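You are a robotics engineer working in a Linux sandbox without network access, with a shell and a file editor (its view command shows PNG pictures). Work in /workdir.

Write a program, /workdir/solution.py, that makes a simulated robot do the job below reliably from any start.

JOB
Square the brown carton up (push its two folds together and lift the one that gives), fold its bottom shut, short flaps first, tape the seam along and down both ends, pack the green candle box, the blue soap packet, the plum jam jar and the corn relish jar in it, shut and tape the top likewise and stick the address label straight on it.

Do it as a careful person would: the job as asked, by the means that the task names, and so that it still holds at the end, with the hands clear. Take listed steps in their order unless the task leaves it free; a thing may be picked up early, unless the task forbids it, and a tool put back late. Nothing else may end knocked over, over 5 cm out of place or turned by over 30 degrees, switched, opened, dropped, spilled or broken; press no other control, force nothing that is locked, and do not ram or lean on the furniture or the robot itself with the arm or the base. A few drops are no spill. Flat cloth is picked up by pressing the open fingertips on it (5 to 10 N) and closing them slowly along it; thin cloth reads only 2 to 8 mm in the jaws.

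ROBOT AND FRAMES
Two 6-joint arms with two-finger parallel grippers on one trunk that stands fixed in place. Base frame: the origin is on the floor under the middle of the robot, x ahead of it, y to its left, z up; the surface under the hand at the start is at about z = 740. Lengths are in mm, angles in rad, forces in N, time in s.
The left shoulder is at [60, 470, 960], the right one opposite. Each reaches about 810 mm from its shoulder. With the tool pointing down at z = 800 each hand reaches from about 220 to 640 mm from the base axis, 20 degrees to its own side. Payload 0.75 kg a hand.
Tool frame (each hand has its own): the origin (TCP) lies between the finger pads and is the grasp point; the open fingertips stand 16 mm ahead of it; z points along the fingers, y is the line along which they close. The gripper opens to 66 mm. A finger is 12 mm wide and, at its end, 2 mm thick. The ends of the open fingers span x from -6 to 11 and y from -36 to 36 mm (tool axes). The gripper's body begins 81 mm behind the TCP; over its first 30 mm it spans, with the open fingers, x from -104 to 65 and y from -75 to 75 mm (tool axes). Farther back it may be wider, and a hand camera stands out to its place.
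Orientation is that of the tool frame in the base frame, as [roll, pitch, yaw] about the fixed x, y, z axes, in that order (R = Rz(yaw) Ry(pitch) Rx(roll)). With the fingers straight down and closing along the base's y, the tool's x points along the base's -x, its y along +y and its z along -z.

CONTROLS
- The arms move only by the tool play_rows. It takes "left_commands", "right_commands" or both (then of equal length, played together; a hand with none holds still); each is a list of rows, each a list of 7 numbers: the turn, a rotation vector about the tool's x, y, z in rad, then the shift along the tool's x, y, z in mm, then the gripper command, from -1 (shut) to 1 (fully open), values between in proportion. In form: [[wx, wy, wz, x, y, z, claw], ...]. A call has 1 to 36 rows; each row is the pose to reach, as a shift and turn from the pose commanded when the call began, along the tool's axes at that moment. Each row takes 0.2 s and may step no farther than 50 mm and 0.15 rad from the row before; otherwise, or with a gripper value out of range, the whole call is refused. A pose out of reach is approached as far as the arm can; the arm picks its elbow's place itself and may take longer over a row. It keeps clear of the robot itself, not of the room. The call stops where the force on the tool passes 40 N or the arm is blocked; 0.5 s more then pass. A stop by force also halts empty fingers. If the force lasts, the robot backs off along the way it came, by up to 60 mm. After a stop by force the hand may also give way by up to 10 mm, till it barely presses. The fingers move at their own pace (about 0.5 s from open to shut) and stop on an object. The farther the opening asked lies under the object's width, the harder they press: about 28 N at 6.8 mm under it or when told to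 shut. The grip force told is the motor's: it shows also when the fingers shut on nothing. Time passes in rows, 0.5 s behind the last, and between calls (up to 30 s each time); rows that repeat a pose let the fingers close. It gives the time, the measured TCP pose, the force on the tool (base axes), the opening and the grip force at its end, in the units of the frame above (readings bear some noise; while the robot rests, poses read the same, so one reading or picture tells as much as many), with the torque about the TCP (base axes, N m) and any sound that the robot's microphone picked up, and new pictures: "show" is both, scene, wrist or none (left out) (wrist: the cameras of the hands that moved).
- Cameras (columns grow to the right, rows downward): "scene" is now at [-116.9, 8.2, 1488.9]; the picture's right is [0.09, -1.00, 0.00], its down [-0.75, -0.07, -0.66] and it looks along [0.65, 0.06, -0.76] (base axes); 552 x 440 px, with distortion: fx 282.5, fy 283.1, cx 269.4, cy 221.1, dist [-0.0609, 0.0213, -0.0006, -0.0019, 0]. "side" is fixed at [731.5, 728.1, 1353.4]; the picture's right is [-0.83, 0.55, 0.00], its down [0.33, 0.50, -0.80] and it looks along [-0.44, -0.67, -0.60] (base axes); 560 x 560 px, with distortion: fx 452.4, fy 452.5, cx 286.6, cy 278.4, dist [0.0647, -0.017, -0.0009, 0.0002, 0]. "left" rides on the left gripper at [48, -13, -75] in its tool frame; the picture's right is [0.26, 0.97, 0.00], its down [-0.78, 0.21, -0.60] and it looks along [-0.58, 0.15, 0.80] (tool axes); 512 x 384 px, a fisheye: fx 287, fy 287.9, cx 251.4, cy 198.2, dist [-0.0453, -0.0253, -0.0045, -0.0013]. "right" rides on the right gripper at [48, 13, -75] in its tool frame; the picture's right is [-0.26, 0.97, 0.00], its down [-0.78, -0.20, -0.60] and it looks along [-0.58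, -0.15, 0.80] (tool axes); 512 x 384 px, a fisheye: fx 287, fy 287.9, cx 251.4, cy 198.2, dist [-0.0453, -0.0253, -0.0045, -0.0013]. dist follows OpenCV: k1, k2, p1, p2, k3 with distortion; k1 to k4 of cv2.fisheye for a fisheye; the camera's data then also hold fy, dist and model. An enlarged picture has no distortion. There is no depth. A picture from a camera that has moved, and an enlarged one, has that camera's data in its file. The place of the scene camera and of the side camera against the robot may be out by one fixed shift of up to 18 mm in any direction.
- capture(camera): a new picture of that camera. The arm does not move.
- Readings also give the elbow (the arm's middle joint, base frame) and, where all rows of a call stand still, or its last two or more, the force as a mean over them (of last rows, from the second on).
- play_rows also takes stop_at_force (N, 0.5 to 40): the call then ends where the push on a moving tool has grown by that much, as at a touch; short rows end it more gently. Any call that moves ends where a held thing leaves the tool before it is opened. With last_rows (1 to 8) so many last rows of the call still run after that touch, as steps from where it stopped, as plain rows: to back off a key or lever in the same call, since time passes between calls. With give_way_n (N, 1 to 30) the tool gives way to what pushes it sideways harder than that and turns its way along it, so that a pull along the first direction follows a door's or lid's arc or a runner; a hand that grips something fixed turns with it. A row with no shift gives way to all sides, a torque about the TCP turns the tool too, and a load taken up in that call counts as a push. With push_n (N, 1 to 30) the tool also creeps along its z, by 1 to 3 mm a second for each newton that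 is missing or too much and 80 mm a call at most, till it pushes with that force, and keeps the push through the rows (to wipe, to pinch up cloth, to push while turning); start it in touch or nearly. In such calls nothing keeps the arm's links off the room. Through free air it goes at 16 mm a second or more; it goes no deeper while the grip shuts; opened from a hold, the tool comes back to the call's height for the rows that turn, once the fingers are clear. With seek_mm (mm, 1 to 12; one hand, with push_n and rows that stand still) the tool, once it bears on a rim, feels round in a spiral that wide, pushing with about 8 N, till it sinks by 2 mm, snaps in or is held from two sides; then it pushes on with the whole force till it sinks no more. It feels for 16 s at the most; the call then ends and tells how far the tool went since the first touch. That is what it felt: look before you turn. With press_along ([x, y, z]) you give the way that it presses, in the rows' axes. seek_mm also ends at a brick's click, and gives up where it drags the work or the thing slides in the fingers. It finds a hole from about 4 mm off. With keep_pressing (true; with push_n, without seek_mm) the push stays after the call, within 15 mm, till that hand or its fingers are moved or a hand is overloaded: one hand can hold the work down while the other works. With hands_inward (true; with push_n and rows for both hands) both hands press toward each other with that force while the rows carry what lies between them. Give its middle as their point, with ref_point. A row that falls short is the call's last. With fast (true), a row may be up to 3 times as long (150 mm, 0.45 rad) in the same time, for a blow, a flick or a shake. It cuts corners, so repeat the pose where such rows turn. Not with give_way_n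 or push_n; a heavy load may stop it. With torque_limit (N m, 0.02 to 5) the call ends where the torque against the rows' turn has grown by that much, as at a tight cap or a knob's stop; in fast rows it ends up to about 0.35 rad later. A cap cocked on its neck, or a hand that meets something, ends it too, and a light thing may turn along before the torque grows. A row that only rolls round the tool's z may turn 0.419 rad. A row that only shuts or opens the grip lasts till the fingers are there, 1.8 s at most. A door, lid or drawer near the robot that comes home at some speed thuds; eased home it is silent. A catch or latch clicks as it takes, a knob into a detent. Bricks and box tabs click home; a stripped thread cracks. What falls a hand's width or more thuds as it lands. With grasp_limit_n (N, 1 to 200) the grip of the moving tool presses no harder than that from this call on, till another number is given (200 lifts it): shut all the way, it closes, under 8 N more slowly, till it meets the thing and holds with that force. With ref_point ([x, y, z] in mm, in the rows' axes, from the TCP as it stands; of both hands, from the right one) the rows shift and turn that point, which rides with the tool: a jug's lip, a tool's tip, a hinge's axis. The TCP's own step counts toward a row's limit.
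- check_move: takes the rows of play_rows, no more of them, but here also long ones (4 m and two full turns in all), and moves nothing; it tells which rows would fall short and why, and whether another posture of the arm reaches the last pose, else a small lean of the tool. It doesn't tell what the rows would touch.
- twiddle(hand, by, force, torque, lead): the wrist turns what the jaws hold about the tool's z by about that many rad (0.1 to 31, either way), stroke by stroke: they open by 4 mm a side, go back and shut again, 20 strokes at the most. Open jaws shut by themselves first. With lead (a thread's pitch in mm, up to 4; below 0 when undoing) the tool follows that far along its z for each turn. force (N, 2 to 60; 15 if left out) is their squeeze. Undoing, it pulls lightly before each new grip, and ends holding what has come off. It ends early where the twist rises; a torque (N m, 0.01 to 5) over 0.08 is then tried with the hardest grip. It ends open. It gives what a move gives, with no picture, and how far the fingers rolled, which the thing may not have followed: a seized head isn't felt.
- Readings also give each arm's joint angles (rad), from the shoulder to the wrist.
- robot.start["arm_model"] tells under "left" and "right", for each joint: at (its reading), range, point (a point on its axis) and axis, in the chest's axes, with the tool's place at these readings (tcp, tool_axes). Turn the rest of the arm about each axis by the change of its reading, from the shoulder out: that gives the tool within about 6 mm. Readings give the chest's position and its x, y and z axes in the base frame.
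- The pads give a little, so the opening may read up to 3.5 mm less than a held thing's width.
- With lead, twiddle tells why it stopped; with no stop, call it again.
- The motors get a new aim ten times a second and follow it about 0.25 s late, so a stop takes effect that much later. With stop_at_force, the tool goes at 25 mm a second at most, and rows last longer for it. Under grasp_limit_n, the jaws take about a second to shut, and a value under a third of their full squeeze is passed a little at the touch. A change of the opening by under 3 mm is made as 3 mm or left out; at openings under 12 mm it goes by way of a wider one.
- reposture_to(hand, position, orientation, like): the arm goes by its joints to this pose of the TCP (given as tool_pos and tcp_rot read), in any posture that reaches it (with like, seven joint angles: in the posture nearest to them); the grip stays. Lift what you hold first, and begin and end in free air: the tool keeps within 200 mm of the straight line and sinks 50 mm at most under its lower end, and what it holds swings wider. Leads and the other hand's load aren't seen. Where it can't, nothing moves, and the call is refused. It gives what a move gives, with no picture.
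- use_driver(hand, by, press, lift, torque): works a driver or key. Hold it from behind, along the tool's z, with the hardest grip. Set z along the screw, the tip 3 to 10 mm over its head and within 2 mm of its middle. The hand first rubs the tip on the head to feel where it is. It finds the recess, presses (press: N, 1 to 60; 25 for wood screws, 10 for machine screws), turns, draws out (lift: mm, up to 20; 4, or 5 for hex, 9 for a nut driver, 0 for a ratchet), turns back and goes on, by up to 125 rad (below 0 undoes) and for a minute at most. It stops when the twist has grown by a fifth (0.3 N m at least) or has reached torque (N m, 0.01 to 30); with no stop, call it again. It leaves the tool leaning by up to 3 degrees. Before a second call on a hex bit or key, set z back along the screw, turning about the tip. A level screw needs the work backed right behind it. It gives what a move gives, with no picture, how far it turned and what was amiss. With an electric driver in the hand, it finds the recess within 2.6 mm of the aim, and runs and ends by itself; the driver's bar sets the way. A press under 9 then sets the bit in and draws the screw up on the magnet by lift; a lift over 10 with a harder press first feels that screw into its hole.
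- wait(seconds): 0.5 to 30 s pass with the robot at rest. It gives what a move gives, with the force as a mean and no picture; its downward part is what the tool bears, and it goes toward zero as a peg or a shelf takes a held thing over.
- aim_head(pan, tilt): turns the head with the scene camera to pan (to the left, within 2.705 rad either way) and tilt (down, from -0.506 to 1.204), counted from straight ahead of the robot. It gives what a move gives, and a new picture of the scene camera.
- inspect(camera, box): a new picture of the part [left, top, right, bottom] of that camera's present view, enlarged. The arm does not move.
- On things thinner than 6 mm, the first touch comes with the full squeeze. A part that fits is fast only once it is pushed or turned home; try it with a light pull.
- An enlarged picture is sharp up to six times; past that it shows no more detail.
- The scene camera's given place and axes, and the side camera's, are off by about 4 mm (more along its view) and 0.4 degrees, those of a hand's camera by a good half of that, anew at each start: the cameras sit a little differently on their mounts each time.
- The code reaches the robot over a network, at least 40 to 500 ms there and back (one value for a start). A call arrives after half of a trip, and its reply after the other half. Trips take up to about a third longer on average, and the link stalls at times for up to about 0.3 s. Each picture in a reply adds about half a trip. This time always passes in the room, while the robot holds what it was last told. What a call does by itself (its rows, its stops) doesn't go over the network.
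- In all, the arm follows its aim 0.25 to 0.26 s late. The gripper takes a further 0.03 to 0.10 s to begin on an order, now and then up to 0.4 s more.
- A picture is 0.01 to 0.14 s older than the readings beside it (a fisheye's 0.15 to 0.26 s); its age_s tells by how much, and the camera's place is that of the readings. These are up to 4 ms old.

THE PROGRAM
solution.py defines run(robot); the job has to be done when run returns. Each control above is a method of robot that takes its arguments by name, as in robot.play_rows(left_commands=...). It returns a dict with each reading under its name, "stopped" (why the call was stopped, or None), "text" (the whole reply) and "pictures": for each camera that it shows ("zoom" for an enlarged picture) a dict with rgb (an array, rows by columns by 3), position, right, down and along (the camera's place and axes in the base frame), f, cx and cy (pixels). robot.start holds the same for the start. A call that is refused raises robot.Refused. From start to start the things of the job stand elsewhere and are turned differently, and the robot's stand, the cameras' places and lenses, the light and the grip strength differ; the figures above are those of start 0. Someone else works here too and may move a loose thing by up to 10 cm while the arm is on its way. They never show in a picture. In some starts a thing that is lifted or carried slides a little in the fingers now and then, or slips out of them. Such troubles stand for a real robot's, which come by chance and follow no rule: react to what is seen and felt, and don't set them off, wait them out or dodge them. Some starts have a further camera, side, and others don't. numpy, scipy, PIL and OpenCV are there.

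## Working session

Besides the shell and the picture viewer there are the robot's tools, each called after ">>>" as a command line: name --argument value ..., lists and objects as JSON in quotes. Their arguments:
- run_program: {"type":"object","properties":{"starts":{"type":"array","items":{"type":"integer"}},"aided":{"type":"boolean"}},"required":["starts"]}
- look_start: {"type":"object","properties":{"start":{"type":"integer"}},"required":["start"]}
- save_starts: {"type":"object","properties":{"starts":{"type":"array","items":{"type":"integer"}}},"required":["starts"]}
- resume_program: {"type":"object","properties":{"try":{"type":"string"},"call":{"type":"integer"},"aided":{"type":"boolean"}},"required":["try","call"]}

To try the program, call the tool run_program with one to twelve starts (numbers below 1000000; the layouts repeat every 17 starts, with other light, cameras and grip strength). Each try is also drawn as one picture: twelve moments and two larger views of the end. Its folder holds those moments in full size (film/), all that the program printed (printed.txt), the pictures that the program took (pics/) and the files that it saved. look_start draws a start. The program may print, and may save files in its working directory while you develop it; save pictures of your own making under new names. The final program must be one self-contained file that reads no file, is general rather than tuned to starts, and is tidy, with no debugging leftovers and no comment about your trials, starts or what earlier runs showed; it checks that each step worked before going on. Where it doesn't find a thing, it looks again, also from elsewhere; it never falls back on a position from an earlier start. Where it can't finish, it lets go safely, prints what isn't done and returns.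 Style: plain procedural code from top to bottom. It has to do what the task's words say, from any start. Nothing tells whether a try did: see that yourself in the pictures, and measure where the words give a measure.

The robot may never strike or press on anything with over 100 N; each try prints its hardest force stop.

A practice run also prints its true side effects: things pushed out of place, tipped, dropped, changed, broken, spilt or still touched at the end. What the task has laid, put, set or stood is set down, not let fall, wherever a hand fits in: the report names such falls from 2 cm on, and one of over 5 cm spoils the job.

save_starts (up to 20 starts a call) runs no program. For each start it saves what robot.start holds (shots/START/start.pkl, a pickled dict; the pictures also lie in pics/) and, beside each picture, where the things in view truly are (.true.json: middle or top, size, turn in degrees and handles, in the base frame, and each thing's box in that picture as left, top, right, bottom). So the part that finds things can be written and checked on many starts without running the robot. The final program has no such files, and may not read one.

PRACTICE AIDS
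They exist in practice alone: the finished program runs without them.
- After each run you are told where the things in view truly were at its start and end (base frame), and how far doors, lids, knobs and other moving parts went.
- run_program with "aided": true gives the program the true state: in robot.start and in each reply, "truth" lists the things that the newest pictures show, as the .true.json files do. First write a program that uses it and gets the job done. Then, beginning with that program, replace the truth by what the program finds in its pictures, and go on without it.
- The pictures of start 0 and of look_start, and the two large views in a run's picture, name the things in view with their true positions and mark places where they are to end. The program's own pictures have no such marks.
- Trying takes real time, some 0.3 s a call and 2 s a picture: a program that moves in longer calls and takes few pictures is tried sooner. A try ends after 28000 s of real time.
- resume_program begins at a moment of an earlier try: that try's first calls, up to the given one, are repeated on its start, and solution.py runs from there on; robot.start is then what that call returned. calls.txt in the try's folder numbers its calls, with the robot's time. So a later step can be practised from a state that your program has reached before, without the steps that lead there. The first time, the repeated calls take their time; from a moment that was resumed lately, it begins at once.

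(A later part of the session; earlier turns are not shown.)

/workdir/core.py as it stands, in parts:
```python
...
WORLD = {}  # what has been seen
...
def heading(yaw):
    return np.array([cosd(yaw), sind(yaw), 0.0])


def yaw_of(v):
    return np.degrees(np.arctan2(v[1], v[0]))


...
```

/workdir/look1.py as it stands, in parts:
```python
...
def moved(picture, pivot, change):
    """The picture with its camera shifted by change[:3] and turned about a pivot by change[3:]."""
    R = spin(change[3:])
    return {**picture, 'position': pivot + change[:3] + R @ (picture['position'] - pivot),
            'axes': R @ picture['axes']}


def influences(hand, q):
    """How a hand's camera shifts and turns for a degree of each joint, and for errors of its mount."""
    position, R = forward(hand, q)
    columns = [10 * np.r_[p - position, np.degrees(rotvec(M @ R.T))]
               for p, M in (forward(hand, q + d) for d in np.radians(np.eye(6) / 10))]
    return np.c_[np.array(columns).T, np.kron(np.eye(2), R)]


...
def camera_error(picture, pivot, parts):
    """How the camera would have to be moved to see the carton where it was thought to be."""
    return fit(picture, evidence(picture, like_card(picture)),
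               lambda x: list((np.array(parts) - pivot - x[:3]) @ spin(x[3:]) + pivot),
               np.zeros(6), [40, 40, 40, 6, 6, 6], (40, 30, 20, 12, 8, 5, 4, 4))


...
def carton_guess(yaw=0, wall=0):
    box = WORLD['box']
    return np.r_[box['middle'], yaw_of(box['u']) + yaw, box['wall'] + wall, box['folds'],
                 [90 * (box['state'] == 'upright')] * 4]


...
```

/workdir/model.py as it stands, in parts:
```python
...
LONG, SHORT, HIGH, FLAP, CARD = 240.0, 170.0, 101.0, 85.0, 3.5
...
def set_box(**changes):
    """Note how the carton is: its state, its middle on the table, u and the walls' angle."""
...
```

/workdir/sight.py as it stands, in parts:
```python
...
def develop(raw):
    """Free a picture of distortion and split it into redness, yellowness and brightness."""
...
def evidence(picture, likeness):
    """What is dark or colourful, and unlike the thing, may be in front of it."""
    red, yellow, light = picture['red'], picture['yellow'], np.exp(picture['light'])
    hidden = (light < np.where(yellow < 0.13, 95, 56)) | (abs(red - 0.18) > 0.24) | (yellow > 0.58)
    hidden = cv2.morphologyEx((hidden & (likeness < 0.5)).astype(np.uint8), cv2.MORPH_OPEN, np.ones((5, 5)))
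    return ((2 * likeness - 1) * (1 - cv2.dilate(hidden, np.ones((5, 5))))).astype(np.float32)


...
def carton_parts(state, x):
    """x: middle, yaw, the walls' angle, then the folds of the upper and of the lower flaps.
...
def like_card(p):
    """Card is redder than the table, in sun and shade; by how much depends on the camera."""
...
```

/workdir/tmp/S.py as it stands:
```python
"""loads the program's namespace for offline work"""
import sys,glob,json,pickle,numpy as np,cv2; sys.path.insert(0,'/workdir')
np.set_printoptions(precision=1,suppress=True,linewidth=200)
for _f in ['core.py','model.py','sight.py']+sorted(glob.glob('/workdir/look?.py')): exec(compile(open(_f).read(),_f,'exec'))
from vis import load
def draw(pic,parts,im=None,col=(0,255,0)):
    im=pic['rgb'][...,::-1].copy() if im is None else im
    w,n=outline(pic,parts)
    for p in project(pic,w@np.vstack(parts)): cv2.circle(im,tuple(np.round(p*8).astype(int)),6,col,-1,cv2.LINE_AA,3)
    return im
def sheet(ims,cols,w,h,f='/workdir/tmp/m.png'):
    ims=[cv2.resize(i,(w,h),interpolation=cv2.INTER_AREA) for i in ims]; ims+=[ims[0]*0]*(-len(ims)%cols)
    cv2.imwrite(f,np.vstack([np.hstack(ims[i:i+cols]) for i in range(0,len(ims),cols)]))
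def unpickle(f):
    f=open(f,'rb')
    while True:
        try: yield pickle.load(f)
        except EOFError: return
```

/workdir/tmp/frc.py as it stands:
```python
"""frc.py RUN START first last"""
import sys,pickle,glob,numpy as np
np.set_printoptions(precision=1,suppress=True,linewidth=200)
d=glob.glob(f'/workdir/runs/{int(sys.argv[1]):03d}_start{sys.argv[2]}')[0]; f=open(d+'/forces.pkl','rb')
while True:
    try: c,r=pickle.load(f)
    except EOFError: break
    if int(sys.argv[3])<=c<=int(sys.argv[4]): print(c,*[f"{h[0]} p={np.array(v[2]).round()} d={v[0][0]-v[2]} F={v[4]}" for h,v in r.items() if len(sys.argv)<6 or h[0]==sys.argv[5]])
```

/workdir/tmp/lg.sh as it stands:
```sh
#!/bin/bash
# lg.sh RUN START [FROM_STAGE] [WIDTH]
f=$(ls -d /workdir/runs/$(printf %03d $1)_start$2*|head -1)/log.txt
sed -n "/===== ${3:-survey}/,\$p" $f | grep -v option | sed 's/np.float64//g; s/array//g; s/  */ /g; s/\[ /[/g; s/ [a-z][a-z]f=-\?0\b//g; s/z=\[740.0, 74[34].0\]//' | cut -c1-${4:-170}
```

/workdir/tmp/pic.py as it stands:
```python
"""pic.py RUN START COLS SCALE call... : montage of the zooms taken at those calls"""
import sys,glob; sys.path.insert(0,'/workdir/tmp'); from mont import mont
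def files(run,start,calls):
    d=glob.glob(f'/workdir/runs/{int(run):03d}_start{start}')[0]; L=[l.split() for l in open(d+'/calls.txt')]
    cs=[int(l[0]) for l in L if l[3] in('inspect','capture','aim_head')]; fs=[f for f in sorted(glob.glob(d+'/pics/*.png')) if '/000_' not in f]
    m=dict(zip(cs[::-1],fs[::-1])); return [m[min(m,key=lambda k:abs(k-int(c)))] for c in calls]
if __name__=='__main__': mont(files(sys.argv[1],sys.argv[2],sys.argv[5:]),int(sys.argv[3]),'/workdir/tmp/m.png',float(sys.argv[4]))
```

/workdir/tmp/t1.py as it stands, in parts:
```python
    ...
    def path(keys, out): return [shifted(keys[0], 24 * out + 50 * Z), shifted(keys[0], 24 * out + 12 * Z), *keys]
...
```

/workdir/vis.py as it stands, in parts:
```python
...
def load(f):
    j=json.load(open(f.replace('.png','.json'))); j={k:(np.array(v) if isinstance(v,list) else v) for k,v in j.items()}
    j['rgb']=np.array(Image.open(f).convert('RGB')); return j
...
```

>>> run_program --starts '[0,1,2,3]' --aided true

```text
start 0: the program ran to its end; ended at 121 s after 63 calls; force stops 1, the hardest at 41 N; side effects: farm carton is still touched; farm carton right is still touched; farm carton left is still touched; picture: runs/081_start0/film.png
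truly, at the start (base frame, mm): brown carton middle [330.0, 102.0, 742.0], turned -85.0 degrees; green candle box middle [404.0, 404.0, 760.0], turned -83.0 degrees; brown carton inside top [286.0, 98.0, 828.0], turned -85.0 degrees; blue soap packet middle [418.0, 279.0, 755.0], turned 7.0 degrees; plum jam jar middle [293.0, 464.0, 773.0], turned -162.0 degrees; corn relish jar middle [319.0, 370.0, 773.0], turned -106.0 degrees; address label middle [419.0, -360.0, 815.0], turned -74.0 degrees; brown carton back bottom flap middle [252.0, -75.0, 752.0], turned to 0.0 degrees (shut 90.0, open 0.0); brown carton back wall middle [345.0, -67.0, 752.0], turned to 178.0 degrees (shut 90.0, open 0.0); brown carton front bottom flap middle [237.0, 94.0, 742.0], turned to 0.0 degrees (shut 90.0, open 0.0); brown carton left bottom flap middle [237.0, 129.0, 749.0], turned to 0.0 degrees (shut 90.0, open 0.0); brown carton left wall middle [327.0, 137.0, 749.0], turned to 2.0 degrees (shut 90.0, open 0.0); brown carton back top flap middle [439.0, -58.0, 752.0], turned to 0.0 degrees (shut 90.0, open 0.0); brown carton front top flap middle [423.0, 111.0, 742.0], turned to 0.0 degrees (shut 90.0, open 0.0); brown carton left top flap middle [416.0, 146.0, 749.0], turned to 0.0 degrees (shut 90.0, open 0.0); red tape gun middle [596.0, 426.0, 769.0], turned -77.0 degrees
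truly, at the end (base frame, mm): brown carton middle [335.0, 102.0, 743.0], turned -85.0 degrees; green candle box middle [404.0, 404.0, 760.0], turned -83.0 degrees; brown carton inside top [291.0, 98.0, 830.0], turned -85.0 degrees; blue soap packet middle [418.0, 279.0, 755.0], turned 7.0 degrees; plum jam jar middle [293.0, 464.0, 773.0], turned -162.0 degrees; corn relish jar middle [319.0, 370.0, 773.0], turned -106.0 degrees; address label middle [419.0, -360.0, 815.0], turned -74.0 degrees; brown carton back wall middle [350.0, -67.0, 751.0], turned to 178.0 degrees (shut 90.0, open 0.0); brown carton left wall middle [332.0, 137.0, 750.0], turned to 2.0 degrees (shut 90.0, open 0.0); brown carton right top flap middle [443.0, -94.0, 744.0], turned to -0.0 degrees (shut 90.0, open 0.0); brown carton left bottom flap middle [242.0, 129.0, 750.0], turned to 0.0 degrees (shut 90.0, open 0.0); brown carton back top flap middle [444.0, -59.0, 752.0], turned to 0.0 degrees (shut 90.0, open 0.0); brown carton left top flap middle [422.0, 145.0, 750.0], turned to 0.0 degrees (shut 90.0, open 0.0); brown carton back bottom flap middle [257.0, -75.0, 751.0], turned to 0.0 degrees (shut 90.0, open 0.0); brown carton front bottom flap middle [242.0, 94.0, 743.0], turned to 0.0 degrees (shut 90.0, open 0.0); brown carton front top flap middle [429.0, 111.0, 743.0], turned to 0.0 degrees (shut 90.0, open 0.0)
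truly, parts that move: brown carton back bottom flap turns from 90 (shut) to 0 (open) degrees: 0 at the start, 0 to 0 on the way, 0 at the end; brown carton back wall turns from 90 (shut) to 0 (open) degrees: 178 at the start, 178 to 178 on the way, 178 at the end; brown carton front bottom flap turns from 90 (shut) to 0 (open) degrees: 0 at the start, 0 to 0 on the way, 0 at the end; brown carton left bottom flap turns from 90 (shut) to 0 (open) degrees: 0 at the start, 0 to 0 on the way, 0 at the end; brown carton left wall turns from 90 (shut) to 0 (open) degrees: 2 at the start, 2 to 2 on the way, 2 at the end; brown carton back top flap turns from 90 (shut) to 0 (open) degrees: 0 at the start, 0 to 0 on the way, 0 at the end; brown carton front top flap turns from 90 (shut) to 0 (open) degrees: 0 at the start, 0 to 0 on the way, 0 at the end; brown carton left top flap turns from 90 (shut) to 0 (open) degrees: 0 at the start, 0 to 0 on the way, 0 at the end
TROUBLE in free_carton stopped in row 2 (left hand): the force on the tool passed its limit at 41 N (the readings are from after the stop); the commanded pose is now the measured one ['free_carton:1153', 'play:278']

start 1: the program ran to its end; ended at 312 s after 161 calls; force stops 1, the hardest at 44 N; side effects: farm carton right is still touched; picture: runs/081_start1/film.png
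truly, at the start (base frame, mm): brown carton middle [415.0, 105.0, 742.0], turned -90.0 degrees; green candle box middle [333.0, 484.0, 760.0], turned -99.0 degrees; brown carton inside top [370.0, 105.0, 828.0], turned -90.0 degrees; blue soap packet middle [410.0, 298.0, 755.0], turned -4.0 degrees; plum jam jar middle [335.0, 375.0, 773.0], turned 77.0 degrees; corn relish jar middle [324.0, 295.0, 773.0], turned -175.0 degrees; address label middle [495.0, -300.0, 815.0], turned -90.0 degrees; brown carton back bottom flap middle [321.0, -65.0, 752.0], turned to 0.0 degrees (shut 90.0, open 0.0); brown carton back wall middle [415.0, -65.0, 752.0], turned to 178.0 degrees (shut 90.0, open 0.0); brown carton front bottom flap middle [321.0, 105.0, 742.0], turned to 0.0 degrees (shut 90.0, open 0.0); brown carton left bottom flap middle [325.0, 140.0, 749.0], turned to 0.0 degrees (shut 90.0, open 0.0); brown carton back top flap middle [509.0, -65.0, 752.0], turned to 0.0 degrees (shut 90.0, open 0.0); brown carton left wall middle [415.0, 140.0, 749.0], turned to 2.0 degrees (shut 90.0, open 0.0); brown carton front top flap middle [509.0, 105.0, 742.0], turned to 0.0 degrees (shut 90.0, open 0.0); brown carton left top flap middle [505.0, 140.0, 749.0], turned to 0.0 degrees (shut 90.0, open 0.0); red tape gun middle [550.0, 406.0, 769.0], turned -82.0 degrees
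truly, at the end (base frame, mm): brown carton middle [392.0, 87.0, 876.0], turned -116.0 degrees; green candle box middle [333.0, 484.0, 760.0], turned -99.0 degrees; brown carton inside top [470.0, 49.0, 921.0], turned -116.0 degrees; blue soap packet middle [417.0, 327.0, 755.0], turned -4.0 degrees; plum jam jar middle [335.0, 375.0, 773.0], turned 77.0 degrees; corn relish jar middle [324.0, 295.0, 773.0], turned -175.0 degrees; address label middle [495.0, -300.0, 815.0], turned -90.0 degrees; brown carton right bottom flap middle [396.0, -87.0, 966.0], turned to 3.8 degrees (shut 90.0, open 0.0); brown carton left bottom flap middle [501.0, 129.0, 966.0], turned to 1.2 degrees (shut 90.0, open 0.0); brown carton right wall middle [394.0, -89.0, 876.0], turned to 65.5 degrees (shut 90.0, open 0.0); brown carton back bottom flap middle [504.0, -46.0, 970.0], turned to -1.3 degrees (shut 90.0, open 0.0); brown carton front bottom flap middle [391.0, 87.0, 970.0], turned to -1.4 degrees (shut 90.0, open 0.0); brown carton back wall middle [504.0, -46.0, 876.0], turned to 114.5 degrees (shut 90.0, open 0.0); brown carton left wall middle [502.0, 129.0, 876.0], turned to 65.5 degrees (shut 90.0, open 0.0); brown carton right top flap middle [394.0, -89.0, 786.0], turned to -0.0 degrees (shut 90.0, open 0.0); brown carton back top flap middle [501.0, -45.0, 783.0], turned to 3.6 degrees (shut 90.0, open 0.0)
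truly, parts that move: brown carton back bottom flap turns from 90 (shut) to 0 (open) degrees: 0 at the start, -11 to 0 on the way, -1.3 at the end; brown carton back wall turns from 90 (shut) to 0 (open) degrees: 178 at the start, 45 to 178 on the way, 114.5 at the end; brown carton front bottom flap turns from 90 (shut) to 0 (open) degrees: 0 at the start, -1.4 to 0.5 on the way, -1.4 at the end; brown carton left bottom flap turns from 90 (shut) to 0 (open) degrees: 0 at the start, -1.1 to 1.2 on the way, 1.2 at the end; brown carton back top flap turns from 90 (shut) to 0 (open) degrees: 0 at the start, 0 to 3.6 on the way, 3.6 at the end; brown carton left wall turns from 90 (shut) to 0 (open) degrees: 2 at the start, 2 to 135 on the way, 65.5 at the end; brown carton front top flap turns from 90 (shut) to 0 (open) degrees: 0 at the start, -3.7 to 1.1 on the way, -3.7 at the end; brown carton left top flap turns from 90 (shut) to 0 (open) degrees: 0 at the start, 0 to 0.5 on the way, 0.5 at the end
TROUBLE in fold_bottom_short_flaps stopped in row 20 (right hand): the force on the tool passed its limit at 44 N (the readings are from after the stop); the commanded pose is now the measured one ['fold_bottom_short_flaps:1366', 'crease:1342', 'move:285', 'play:278']

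start 2: the program ran to its end; ended at 124 s after 53 calls; force stops 0; side effects: none; picture: runs/081_start2/film.png
truly, at the start (base frame, mm): brown carton middle [426.0, 11.0, 742.0], turned -86.0 degrees; green candle box middle [463.0, 357.0, 760.0], turned -48.0 degrees; brown carton inside top [382.0, 7.0, 828.0], turned -86.0 degrees; blue soap packet middle [468.0, 209.0, 755.0], turned 14.0 degrees; plum jam jar middle [332.0, 316.0, 773.0], turned -75.0 degrees; corn relish jar middle [377.0, 233.0, 773.0], turned -95.0 degrees; address label middle [472.0, -403.0, 815.0], turned -129.0 degrees; brown carton front bottom flap middle [332.0, 4.0, 742.0], turned to 0.0 degrees (shut 90.0, open 0.0); brown carton left bottom flap middle [334.0, 39.0, 749.0], turned to 0.0 degrees (shut 90.0, open 0.0); brown carton back bottom flap middle [345.0, -166.0, 752.0], turned to 0.0 degrees (shut 90.0, open 0.0); red tape gun middle [609.0, 350.0, 769.0], turned -82.0 degrees; brown carton left wall middle [423.0, 46.0, 749.0], turned to 2.0 degrees (shut 90.0, open 0.0); brown carton back wall middle [439.0, -159.0, 752.0], turned to 178.0 degrees (shut 90.0, open 0.0); brown carton left top flap middle [513.0, 52.0, 749.0], turned to 0.0 degrees (shut 90.0, open 0.0); brown carton front top flap middle [520.0, 17.0, 742.0], turned to 0.0 degrees (shut 90.0, open 0.0); brown carton back top flap middle [532.0, -152.0, 752.0], turned to 0.0 degrees (shut 90.0, open 0.0)
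truly, at the end (base frame, mm): brown carton middle [426.0, 11.0, 742.0], turned -86.0 degrees; green candle box middle [463.0, 357.0, 760.0], turned -48.0 degrees; brown carton inside top [382.0, 7.0, 828.0], turned -86.0 degrees; blue soap packet middle [468.0, 209.0, 755.0], turned 14.0 degrees; plum jam jar middle [332.0, 316.0, 773.0], turned -75.0 degrees; corn relish jar middle [377.0, 233.0, 773.0], turned -95.0 degrees; address label middle [472.0, -403.0, 815.0], turned -129.0 degrees; label feeder middle [493.0, -419.0, 777.0], turned -129.0 degrees
truly, parts that move: brown carton front bottom flap turns from 90 (shut) to 0 (open) degrees: 0 at the start, 0 to 0 on the way, 0 at the end; brown carton left bottom flap turns from 90 (shut) to 0 (open) degrees: 0 at the start, 0 to 0 on the way, 0 at the end; brown carton back bottom flap turns from 90 (shut) to 0 (open) degrees: 0 at the start, 0 to 0 on the way, 0 at the end; brown carton left wall turns from 90 (shut) to 0 (open) degrees: 2 at the start, 2 to 2 on the way, 2 at the end; brown carton back wall turns from 90 (shut) to 0 (open) degrees: 178 at the start, 178 to 178 on the way, 178 at the end; brown carton left top flap turns from 90 (shut) to 0 (open) degrees: 0 at the start, 0 to 0 on the way, 0 at the end; brown carton front top flap turns from 90 (shut) to 0 (open) degrees: 0 at the start, 0 to 0 on the way, 0 at the end; brown carton back top flap turns from 90 (shut) to 0 (open) degrees: 0 at the start, 0 to 0 on the way, 0 at the end
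TROUBLE in clear_goods the work does not stay put ['clear_goods:1734', 'take:1671', 'approach:513']

start 3: the program ran to its end; ended at 123 s after 58 calls; force stops 0; side effects: none; picture: runs/081_start3/film.png
truly, at the start (base frame, mm): brown carton middle [415.0, 5.0, 742.0], turned -90.0 degrees; green candle box middle [415.0, 325.0, 760.0], turned 98.0 degrees; brown carton inside top [370.0, 5.0, 828.0], turned -90.0 degrees; blue soap packet middle [410.0, 198.0, 755.0], turned -4.0 degrees; plum jam jar middle [311.0, 368.0, 773.0], turned 159.0 degrees; corn relish jar middle [305.0, 205.0, 773.0], turned -90.0 degrees; address label middle [495.0, -400.0, 815.0], turned -90.0 degrees; red tape gun middle [550.0, 306.0, 769.0], turned -82.0 degrees; brown carton front bottom flap middle [321.0, 5.0, 742.0], turned to 0.0 degrees (shut 90.0, open 0.0); brown carton left bottom flap middle [325.0, 40.0, 749.0], turned to 0.0 degrees (shut 90.0, open 0.0); brown carton back bottom flap middle [321.0, -165.0, 752.0], turned to 0.0 degrees (shut 90.0, open 0.0); brown carton left wall middle [415.0, 40.0, 749.0], turned to 2.0 degrees (shut 90.0, open 0.0); brown carton back wall middle [415.0, -165.0, 752.0], turned to 178.0 degrees (shut 90.0, open 0.0); brown carton left top flap middle [505.0, 40.0, 749.0], turned to 0.0 degrees (shut 90.0, open 0.0); brown carton front top flap middle [509.0, 5.0, 742.0], turned to 0.0 degrees (shut 90.0, open 0.0); brown carton back top flap middle [509.0, -165.0, 752.0], turned to 0.0 degrees (shut 90.0, open 0.0)
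truly, at the end (base frame, mm): brown carton middle [415.0, 5.0, 742.0], turned -90.0 degrees; green candle box middle [415.0, 325.0, 760.0], turned 98.0 degrees; brown carton inside top [370.0, 5.0, 828.0], turned -90.0 degrees; blue soap packet middle [332.0, 229.0, 755.0], turned -5.0 degrees; plum jam jar middle [311.0, 368.0, 773.0], turned 159.0 degrees; corn relish jar middle [328.0, 289.0, 773.0], turned -90.0 degrees; address label middle [495.0, -400.0, 815.0], turned -90.0 degrees; red tape gun middle [550.0, 306.0, 769.0], turned -82.0 degrees; brown carton left wall middle [415.0, 40.0, 749.0], turned to 2.0 degrees (shut 90.0, open 0.0); brown carton left bottom flap middle [325.0, 40.0, 749.0], turned to 0.0 degrees (shut 90.0, open 0.0); brown carton left top flap middle [505.0, 40.0, 749.0], turned to 0.0 degrees (shut 90.0, open 0.0); brown carton front bottom flap middle [321.0, 5.0, 742.0], turned to 0.0 degrees (shut 90.0, open 0.0); brown carton front top flap middle [509.0, 5.0, 742.0], turned to 0.0 degrees (shut 90.0, open 0.0); brown carton back wall middle [415.0, -165.0, 752.0], turned to 178.0 degrees (shut 90.0, open 0.0); brown carton back bottom flap middle [321.0, -165.0, 752.0], turned to 0.0 degrees (shut 90.0, open 0.0); brown carton back top flap middle [509.0, -165.0, 752.0], turned to 0.0 degrees (shut 90.0, open 0.0)
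truly, parts that move: brown carton front bottom flap turns from 90 (shut) to 0 (open) degrees: 0 at the start, 0 to 0 on the way, 0 at the end; brown carton left bottom flap turns from 90 (shut) to 0 (open) degrees: 0 at the start, 0 to 0 on the way, 0 at the end; brown carton back bottom flap turns from 90 (shut) to 0 (open) degrees: 0 at the start, 0 to 0 on the way, 0 at the end; brown carton left wall turns from 90 (shut) to 0 (open) degrees: 2 at the start, 2 to 2 on the way, 2 at the end; brown carton back wall turns from 90 (shut) to 0 (open) degrees: 178 at the start, 178 to 178 on the way, 178 at the end; brown carton left top flap turns from 90 (shut) to 0 (open) degrees: 0 at the start, 0 to 0 on the way, 0 at the end; brown carton front top flap turns from 90 (shut) to 0 (open) degrees: 0 at the start, 0 to 0 on the way, 0 at the end; brown carton back top flap turns from 90 (shut) to 0 (open) degrees: 0 at the start, 0 to 0 on the way, 0 at the end
TROUBLE in clear_goods the blue soap packet is not between the fingers ['clear_goods:1734', 'take:1677']
```

```bash
cd /workdir && tmp/lg.sh 81 1 survey 130; for s in 2 3; do echo; tmp/lg.sh 81 $s calibrate 130 | grep -v view; done
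```

```text
[0 0.0] ===== survey
[4 7.1] look [423. 15.] yaw 90 wall 2 m 0.92 err [8. -5. 0. -0.] 
[5 7.1] look [423. 15.] yaw 90 wall 2 m 0.91 err [8. -5. 0. -0.] 
[6 7.1] saw tape [560. 399. -83.] m 0.59 err [10. -7. -1.]
[6 7.1] saw candle [337. 483. -97.] m 0.44 err [4. -1. 2.]
[6 7.1] saw soap [414. 294. -0.] m 0.65 err [4. -4. 4.]
[6 7.1] saw jam [340. 371. 0.] m 0.59 err [5. -4. 0.]
[6 7.1] saw relish [328. 291. -0.] m 0.66 err [4. -4. 0.]
[7 7.1] saw address [504. -309. -90.] m 0.89 err [9. -9. 0.]
[8 7.1] saw leaflet [785. 20. 0.] m 0.40
[8 7.1] ===== calibrate
[11 20.8] view left [-0.4 -6.6 3.2 -2.4 0.2 0.7] 0.85
[14 30.3] view left [5.3 -2.9 5. 0.4 0.9 2.4] 0.86
[16 38.1] view left [1. -8.3 2.1 -2.5 -0.5 0.9] 0.92
[18 44.4] view left [12.8 -8.4 5. 0.7 1.2 1.9] 0.83
[20 47.8] view left [8.8 -2.2 6.8 -1.3 0.4 2.3] 0.87
[23 63.6] view right [2.9 -1.7 0.7 2.9 1.1 1.2] 0.92
[25 67.8] view right [-1.8 0.1 -1.5 2.7 0.6 0.9] 0.94
[28 78.0] view right [6. 5.5 -4.7 -0.3 -0.3 -2. ] 0.85
[30 84.0] view right [10.9 -3. -5.4 -0.3 0.6 -2.4] 0.91
[32 89.8] view right [1.4 4.1 2. 2.9 0. -0.4] 0.93
[34 96.8] look [423. 15.] yaw 90 wall 2 m 0.91 err [8. -5. 0. 0.] 
[35 96.8] look [420. 22.] yaw 90 wall 2 m 0.96 err [5. 2. 0. -0.] 
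[36 96.8] saw tape [555. 405. -83.] m 0.58 err [5. -1. -1.]
[36 96.8] saw candle [332. 487. -97.] m 0.43 err [-1. 3. 2.]
[36 96.8] saw soap [409. 299. 1.] m 0.62 err [-1. 1. 5.]
[36 96.8] saw jam [335. 376. 0.] m 0.61 err [0. 1. 0.]
[36 96.8] saw relish [324. 296. -0.] m 0.71 err [-0. 1. 0.]
[37 96.8] saw address [502. -299. -90.] m 0.92 err [7. 1. 0.]
[38 96.8] saw leaflet [781. 23. 1.] m 0.36
[38 96.8] ===== clear_goods
[40 102.9] saw soap [415. 298. -3.] m 0.85 err [5. -0. 1.]
[46 112.6] ===== free_carton
[46 112.6] ===== square_up
[49 121.6] look [420. 21.] yaw 90 wall 2 m 0.96 err [5. 1. 0. 0.] 
[67 141.9] touch {'left': ([-0. , 0. , -1.4]), 'right': ([0. , 0. , 0.1])} 18.2
[67 141.9] squeezed l: e=[4.9 9.5 1.2] F=[-5. 11. 7.] gap=0 r: e=[2.6 -8.7 -3. ] F=[-7. -13. 4.] gap=56
[69 145.3] lifted -14.1 20.6 l: e=[7. 12.3 1.1] F=[-2. 12. 6.] gap=0 r: e=[5.1 -8.3 1.9] F=[-1. -8. -1.] gap=55
[70 145.3] true [422. 14.] yaw 89 wall 34 
[78 159.0] caged l: e=[5.4 6. 1.1] F=[0. 2. 4.] gap=0 r: e=[4.6 -2.8 5.2] F=[-1. -4. 12.] gap=66
[79 159.0] true [425. -21.] yaw 86 wall 94 
[82 167.3] bent l: e=[0.5 1. -1.2] F=[3. 0. 2.] gap=0 r: e=[4. -0.3 5.7] F=[-0. -0. 10.] gap=66
[83 167.3] true [427. 3.] yaw 86 wall 111 
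[90 175.2] bent l: e=[0.5 1. -1.2] F=[4. 0. 2.] gap=0 r: e=[-0.6 -3. -8.9] F=[-0. 0. 7.] gap=66
[91 175.2] true [422. 16.] yaw 87 wall 135 
[93 177.8] look [423. -15.] yaw 88 wall 117 m 0.85 err [6. 2. 1. -0.] 
[93 177.8] ===== stand_up
[95 182.4] look [423. -15.] yaw 88 wall 117 m 0.87 err [6. 2. 1. -0.] 
[107 194.8] look [423. -21.] yaw 88 wall 122 m 0.90 err [6. 2. 1. -0.] 
[110 205.1] look [424. -21.] yaw 88 wall 123 m 0.88 err [6. 2. 1. -0.] 
[116 212.9] pinched l: e=[-0.2 0.7 -1.5] F=[-1. -1. 5.] gap=0 r: e=[-0. 0.3 -3.1] F=[0. 7. -6.] gap=3
[119 224.8] hanging l: e=[-0.6 0.9 -0.4] F=[4. 1. 3.] gap=0 r: e=[-0.2 -1.2 0.7] F=[6. 3. 0.] gap=3
[123 229.9] look [363. -11.] yaw 34 wall 86 m 0.87 err [7. 0. 0. 0.] btf=2
[123 229.9] ===== fold_bottom_short_flaps
[125 235.7] look [363. -11.] yaw 34 wall 86 m 0.86 err [7. 0. -0. 0.] btf=2
[130 241.7] look [365. -0.] yaw 35 wall 85 m 0.87 err [9. 0. -0. -0.] tilt=89 z=826 
[132 250.2] look [364. 0.] yaw 35 wall 86 m 0.80 err [9. 2. 1. 1.] tilt=89 z=826 
[138 261.2] look [393. 28.] yaw 36 wall 108 m 0.67 err [-1. -10. 0. -9.] rbf=4
[143 274.2] look [420. 35.] yaw 47 wall 99 m 0.67 err [11. 8. 1. 6.] rbf=4
[145 277.8] look [415. 38.] yaw 45 wall 90 m 0.85 err [5. 2. 0. 1.] rbf=4
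[148 286.9] creased l: e=[0.6 -0.6 -1.9] F=[4. -2. -2.] gap=8 r: e=[-1. -0.1 0.5] F=[-3. -4. 0.] gap=56
[152 298.5] look [445. 24.] yaw 64 wall 84 m 0.56 err [14. 17. -0. 14.] rbf=4
[154 302.1] look [446. 23.] yaw 64 wall 84 m 0.51 err [14. 17. 0. 14.] rbf=4
[159 306.5] !! ['stopped in row 20 (right hand): the force on the tool passed its limit at 44 N (the readings are from after the s
[159 311.2] TROUBLE stopped in row 20 (right hand): the force on the tool passed its limit at 44 N (the readings are from after th
[159 311.2] END
[160 311.2] true [447. 20.] yaw 64 wall 66 btf=4 rbf=4
[161 311.2] true [447. 20.] yaw 64 wall 66 btf=4 ftf=-4 rbf=4

[8 7.9] ===== calibrate
[31 87.9] look [442. -75.] yaw 95 wall 2 m 0.84 err [10. -1. 1. -0.] 
[32 87.9] look [445. -86.] yaw 95 wall 2 m 0.83 err [13. -12. 1. -0.] 
[33 87.9] saw tape [619. 337. -83.] m 0.57
[33 87.9] saw candle [471. 348. -46.] m 0.85 err [8. -9. 2.]
[33 87.9] saw soap [479. 198. -164.] m 0.67 err [11. -11. 2.]
[33 87.9] saw jam [337. 304. -0.] m 0.52 err [5. -12. 0.]
[33 87.9] saw relish [383. 220. -0.] m 0.71 err [6. -13. 0.]
[34 87.9] saw address [490. -416. -129.] m 0.71 err [18. -13. -0.]
[35 87.9] saw leaflet [845. -53. 3.] m 0.44
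[35 87.9] ===== clear_goods
[37 94.1] saw relish [401. 228. -0.] m 0.30 err [24. -5. 0.]
[39 98.2] saw tape [619. 338. -83.] m 0.56
[39 98.2] saw candle [471. 348. -47.] m 0.87 err [8. -9. 1.]
[39 98.2] saw soap [479. 198. -164.] m 0.66 err [11. -11. 2.]
[39 98.2] saw jam [338. 304. -0.] m 0.52 err [6. -12. 0.]
[39 98.2] saw relish [383. 220. -0.] m 0.65 err [6. -13. 0.]
[41 102.3] saw relish [401. 229. -0.] m 0.35 err [24. -4. 0.]
[43 106.4] saw tape [620. 337. -83.] m 0.57
[43 106.4] saw candle [471. 348. -47.] m 0.88 err [8. -9. 1.]
[43 106.4] saw soap [479. 198. -164.] m 0.67 err [11. -11. 2.]
[43 106.4] saw jam [338. 304. -0.] m 0.52 err [6. -12. 0.]
[43 106.4] saw relish [383. 220. -0.] m 0.67 err [6. -13. 0.]
[45 110.5] saw relish [401. 229. -0.] m 0.36 err [24. -4. 0.]
[47 114.6] saw tape [619. 338. -83.] m 0.56
[47 114.6] saw candle [471. 348. -47.] m 0.87 err [8. -9. 1.]
[47 114.6] saw soap [479. 198. -164.] m 0.66 err [11. -11. 2.]
[47 114.6] saw jam [337. 303. -0.] m 0.52 err [5. -13. 0.]
[47 114.6] saw relish [383. 220. -0.] m 0.67 err [6. -13. 0.]
[49 118.7] saw relish [402. 229. -0.] m 0.35 err [25. -4. 0.]
[51 122.9] saw tape [620. 337. -83.] m 0.57
[51 122.9] saw candle [471. 348. -46.] m 0.87 err [8. -9. 2.]
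[51 122.9] saw soap [479. 198. -164.] m 0.67 err [11. -11. 2.]
[51 122.9] saw jam [337. 303. -0.] m 0.52 err [5. -13. 0.]
[51 122.9] saw relish [383. 220. -0.] m 0.68 err [6. -13. 0.]
[51 122.9] TROUBLE the work does not stay put
[51 122.9] END
[52 122.9] true [432. -74.] yaw 94 wall 2 
[53 122.9] true [432. -74.] yaw 94 wall 2 

[8 7.7] ===== calibrate
[33 92.7] look [419. -74.] yaw 90 wall 2 m 0.94 err [4. 6. -0. -0.] 
[34 92.7] look [417. -80.] yaw 90 wall 2 m 0.97 err [2. -0. -0. -0.] 
[35 92.7] saw tape [555. 303. -83.] m 0.58
[35 92.7] saw candle [419. 325. -81.] m 0.72 err [4. 0. 1.]
[35 92.7] saw soap [414. 198. -180.] m 0.63 err [4. 0. 4.]
[35 92.7] saw jam [312. 368. 0.] m 0.59 err [1. -0. 0.]
[35 92.7] saw relish [305. 204. -0.] m 0.56 err [0. -1. 0.]
[36 92.7] saw address [498. -402. -90.] m 0.88 err [3. -2. 0.]
[37 92.7] saw leaflet [777. -81. -0.] m 0.46
[37 92.7] ===== clear_goods
[39 98.5] saw relish [305. 206. -0.] m 0.73 err [-0. 1. 0.]
[48 113.1] saw soap [412. 199. -184.] m 0.63 err [2. 1. 0.]
[56 122.9] TROUBLE the blue soap packet is not between the fingers
[56 122.9] END
[57 122.9] true [415. -80.] yaw 90 wall 2 
[58 122.9] true [415. -80.] yaw 90 wall 2 
```

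```bash
cd /workdir && export OMP_NUM_THREADS=1 && tmp/lg.sh 81 2 calibrate 130 | grep view; tmp/lg.sh 81 0 calibrate 160 | grep -v view; python3 tmp/pic.py 81 2 4 0.62 31 11 13 18 22 27 37 33; cp tmp/m.png tmp/m1.png; python3 tmp/pic.py 81 1 4 0.62 130 132 138 143;  cp tmp/m.png tmp/m2.png; python3 tmp/pic.py 81 3 4 0.62 35 39 48 58; python3 -c "
from PIL import Image
ims=[Image.open('tmp/'+f) for f in ('m1.png','m2.png','m.png')]; M=Image.new('RGB',(max(i.width for i in ims),sum(i.height for i in ims))); y=0
for i in ims: M.paste(i,(0,y)); y+=i.height
M.save('tmp/m.png')"
```

```text
[10 19.2] view left [1.7 -11.4 12.8 0.9 -6.3 -1. ] 0.75
[12 25.8] view left [2.6 -6.2 -5.2 7. -4.5 0.2] 0.64
[14 30.8] view left [37. -24.6 11.1 5. 6.2 -1.6] 0.71
[16 38.7] view left [-10.2 -6.7 -21.4 4.5 -2.4 -2.8] 0.83
[18 44.1] view left [0.8 -13.5 0.9 2.2 -5.1 -2.1] 0.86
[21 59.1] view right [-11.8 28.2 -26.1 -5.6 -3.7 1.3] 0.7
[23 64.4] view right [7.6 -6.1 1.4 -1.6 -0.2 2.4] 0.86
[25 72.0] view right [12. -2.5 5.8 1.2 -2.9 2.5] 0.77
[27 75.4] view right [14.5 -1.2 1.9 1.3 -4.5 -0.1] 0.74
[29 81.5] view right [10.4 10.1 -1.2 -0.3 -2. 2.3] 0.67
[8 7.1] ===== calibrate
[34 87.9] look [344. 28.] yaw 96 wall 2 m 0.89 err [7. 10. 1. -0.] 
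[35 87.9] look [340. 19.] yaw 95 wall 2 m 0.91 err [2. 2. 0. -0.] 
[36 87.9] saw tape [601. 424. -79.] m 0.58
[36 87.9] saw candle [404. 403. -83.] m 0.60 err [0. -1. 0.]
[36 87.9] saw soap [423. 281. 12.] m 0.55 err [5. 2. 5.]
[36 87.9] saw jam [294. 463. -0.] m 0.53 err [1. -1. 0.]
[36 87.9] saw relish [319. 370. -0.] m 0.67 err [0. -0. 0.]
[37 87.9] saw address [422. -359. -74.] m 0.91 err [3. 1. -0.]
[38 87.9] saw leaflet [748. -8. 2.] m 0.45
[38 87.9] ===== clear_goods
[38 87.9] ===== free_carton
[41 101.0] look [340. 19.] yaw 95 wall 2 m 0.80 err [3. 1. 0. 0.] 
[59 118.5] touch {'left': ([-0. , 0. , -1.3]), 'right': ([0. , -0. , -6.5])} 18.9
[59 118.5] squeezed l: e=[5.3 9.5 1. ] F=[-7. 26. 22.] gap=0 r: e=[1.7 -9.8 -3.3] F=[-2. -17. 4.] gap=56
[61 119.3] !! ['stopped in row 2 (left hand): the force on the tool passed its limit at 41 N (the readings are from after the stop); the commanded pose is now t
[61 120.3] TROUBLE stopped in row 2 (left hand): the force on the tool passed its limit at 41 N (the readings are from after the stop); the commanded pose is no
[61 120.3] END
[62 120.3] true [342. 17.] yaw 95 wall 2 tilt=1 z=740 
[63 120.3] true [342. 17.] yaw 95 wall 2 tilt=1 z=740 
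```

View /workdir/tmp/m.png

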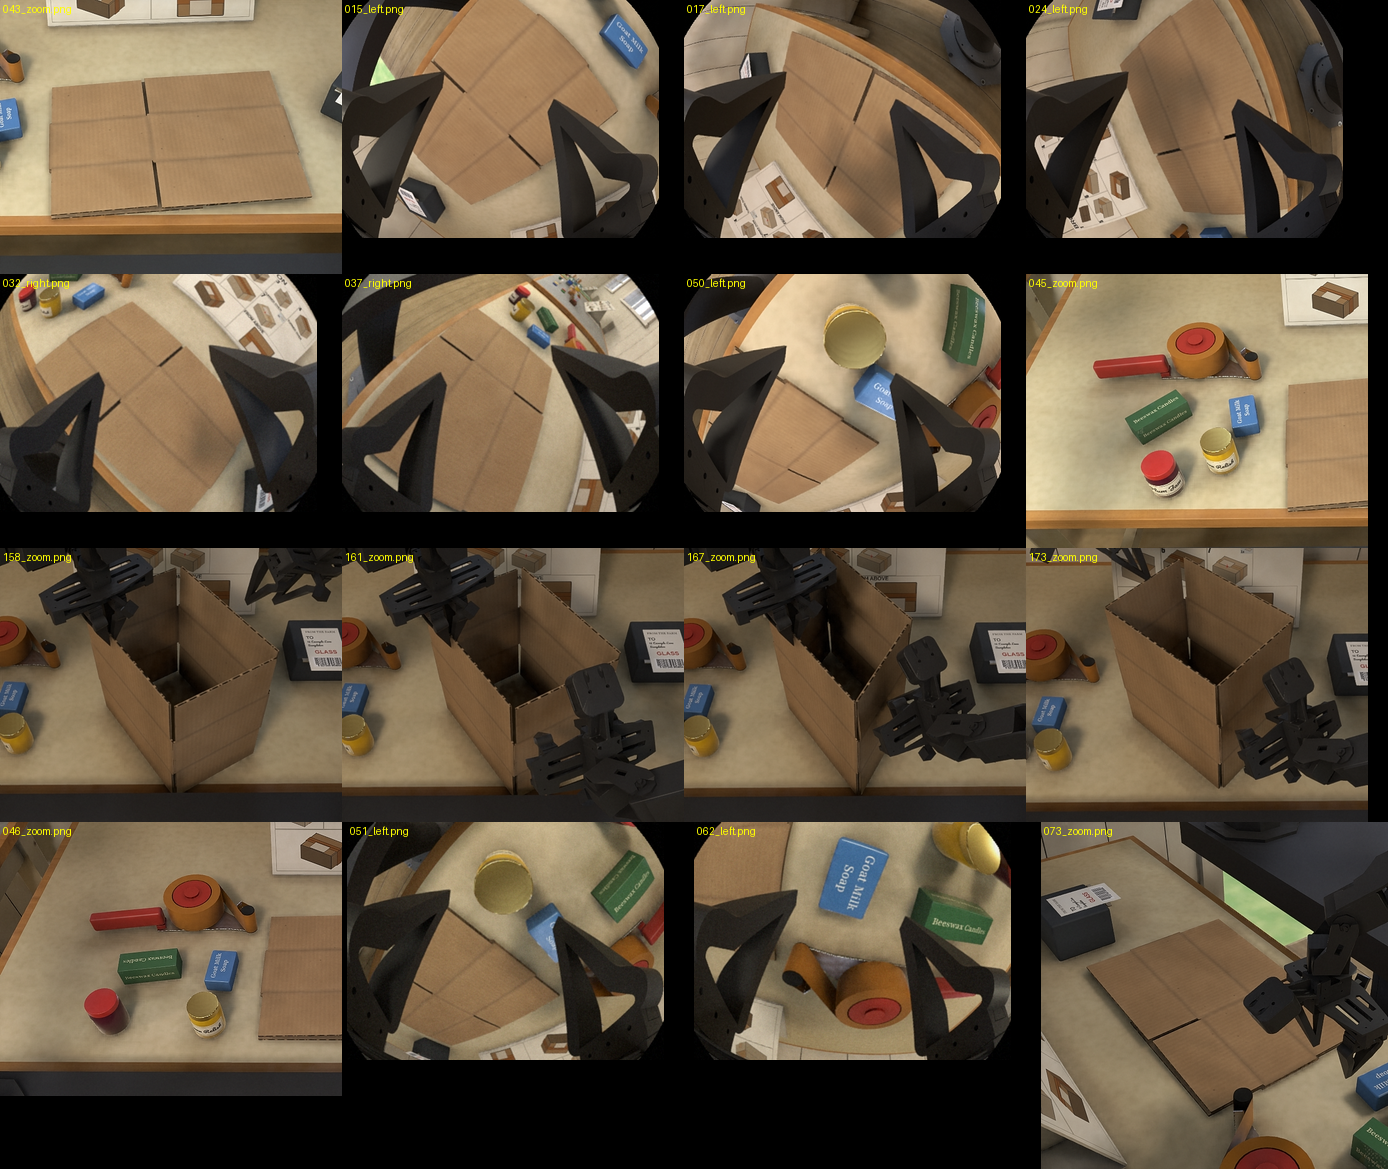

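```bash
cd /workdir && export OMP_NUM_THREADS=1 && ls runs/081_start1/film; sed -n 126,140p runs/081_start1/calls.txt | cut -c1-100; python3 tmp/frc.py 81 1 126 138 r; python3 tmp/frc.py 81 1 126 138 l; python3 tmp/pic.py 81 1 2 1.2 132 138
```

```text
00_0s.png
01_16s.png
02_38s.png
03_64s.png
04_84s.png
05_103s.png
06_132s.png
07_158s.png
08_187s.png
09_225s.png
10_266s.png
11_312s.png
126 237.2 s play_rows
127 238.7 s play_rows
128 240.5 s play_rows
129 241.7 s play_rows
130 242.0 s inspect
131 250.2 s play_rows
132 250.4 s inspect
133 251.7 s play_rows
134 252.6 s play_rows
135 253.6 s play_rows
136 254.6 s play_rows
137 261.2 s play_rows
138 261.4 s inspect
139 265.9 s play_rows
140 268.5 s play_rows
126 r p=[ 403. -139. 1030.] d=[ 2.3 -0.2 11.8] F=[-0.6, -1.1, -3.5]
127 r p=[ 403. -139. 1030.] d=[ 2.3 -0.2 11.8] F=[-0.7, 0.6, -3.6]
128 r p=[ 403. -139. 1030.] d=[ 2.3 -0.2 11.8] F=[-0.7, -0.9, -3.1]
129 r p=[ 403. -139. 1030.] d=[ 2.3 -0.2 11.8] F=[-0.9, -0.2, -2.4]
131 r p=[214. -64. 977.] d=[ 0.2  1.1 -3.4] F=[-0.2, -4.1, 0.4]
133 r p=[214. -65. 978.] d=[-3.3 -1.6  3.8] F=[-0.8, 4.6, -1.0]
134 r p=[210. -66. 973.] d=[ -4.5  -0.2 -10.1] F=[-0.3, 1.1, 1.3]
135 r p=[210. -65. 973.] d=[-0.3  3.1 -3.2] F=[0.0, -4.9, -0.6]
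136 r p=[212. -66. 974.] d=[-0.2  2.4  8.2] F=[-1.0, 0.6, -3.1]
137 r p=[297. -52. 927.] d=[-1.9 -1.8 -8.9] F=[-0.2, 0.6, 1.4]
126 l p=[ 353.   91. 1059.] d=[-1.6  0.4  2.8] F=[2.3, -2.6, 1.9]
127 l p=[ 353.   91. 1004.] d=[-2.8  1.3 14.8] F=[4.3, -6.3, 1.4]
128 l p=[ 353.   91. 1004.] d=[-2.9  1.3 14.8] F=[3.1, -3.2, 0.8]
129 l p=[ 351.  103. 1004.] d=[-0.1  3.7 12.5] F=[4.0, -7.2, 1.9]
131 l p=[ 351.  103. 1004.] d=[-0.   3.5 12.5] F=[5.3, -6.9, 2.4]
133 l p=[ 351.  103. 1004.] d=[-0.   3.5 12.5] F=[3.8, -6.3, 2.6]
134 l p=[ 351.  103. 1004.] d=[-0.   3.5 12.5] F=[5.1, -5.6, 2.1]
135 l p=[ 351.  103. 1004.] d=[-0.1  3.5 12.5] F=[4.0, -6.3, 2.4]
136 l p=[ 351.  103. 1004.] d=[-0.1  3.5 12.5] F=[3.9, -6.7, 3.1]
137 l p=[ 355.  107. 1004.] d=[-4.5 -0.6 12.9] F=[4.6, -4.1, 2.0]
```

View /workdir/tmp/m.png

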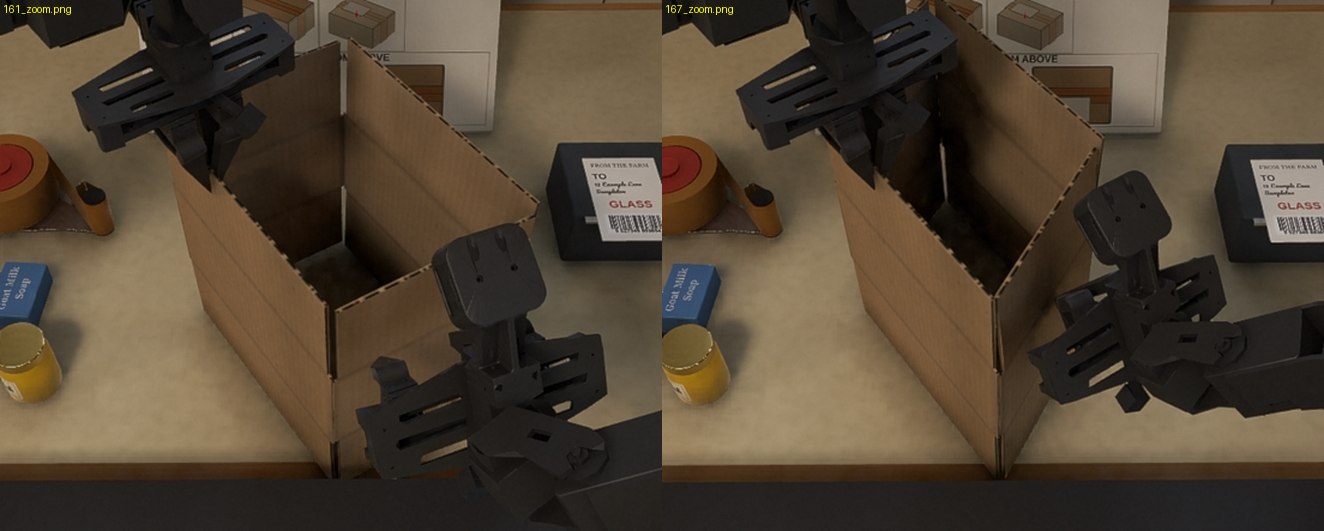

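```bash
cd /workdir && export OMP_NUM_THREADS=1
cat > tmp/cal5.py <<'E'
"""cal5.py RUNDIR... : redo the calibration offline"""
exec(open('tmp/S.py').read())
sys.path.insert(0,'tmp'); from pic import files
def log(*a): pass
def saw_carton(*a): pass
def views_of(d):
    run,st=d.split('/')[-1].split('_start'); V=[]
    for call,stage,truth,js,box in unpickle(d+'/truth.pkl'):
        if stage!='calibrate' or box['errors']['scene'].any(): continue
        f=files(run,st,[call])[0]; cam=f.split('_')[-1][:-4]; pic=develop(load(f))
        if cam=='zoom': V.append(('scene',pic,pic['position'],np.eye(6))); T={t['name']:t for t in truth}['brown carton']; B=box
        else: V.append((cam,pic,js[cam][2][0],influences(cam,js[cam][0])))
    WORLD['blocks']={}; WORLD['box']={}; set_box(**B); u=-heading(T['yaw'])
    return V,np.array(T['centre'])-85*u,yaw_of(u)
if __name__=='__main__':
    ims=[]
    V,m,yaw=views_of(sys.argv[1]); parts=carton_parts('lying',carton_guess())
    for cam,pic,pivot,inf in [V[i] for i in (1,2,3,5,10)]:
        e=camera_error(pic,pivot,parts)[0]; s=evidence(pic,like_card(pic))
        ims.append(draw(moved(pic,pivot,e),parts)); ims.append(cv2.cvtColor((s*127+128).astype(np.uint8),cv2.COLOR_GRAY2BGR)); ims.append(cv2.cvtColor(np.clip((pic['yellow']-0.4)*600+128,0,255).astype(np.uint8),cv2.COLOR_GRAY2BGR))
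    sheet([ims[3*j+i] for i in range(3) for j in range(5)],5,340,240)
E
python3 tmp/cal5.py runs/081_start2
```

```text
(no output)
```

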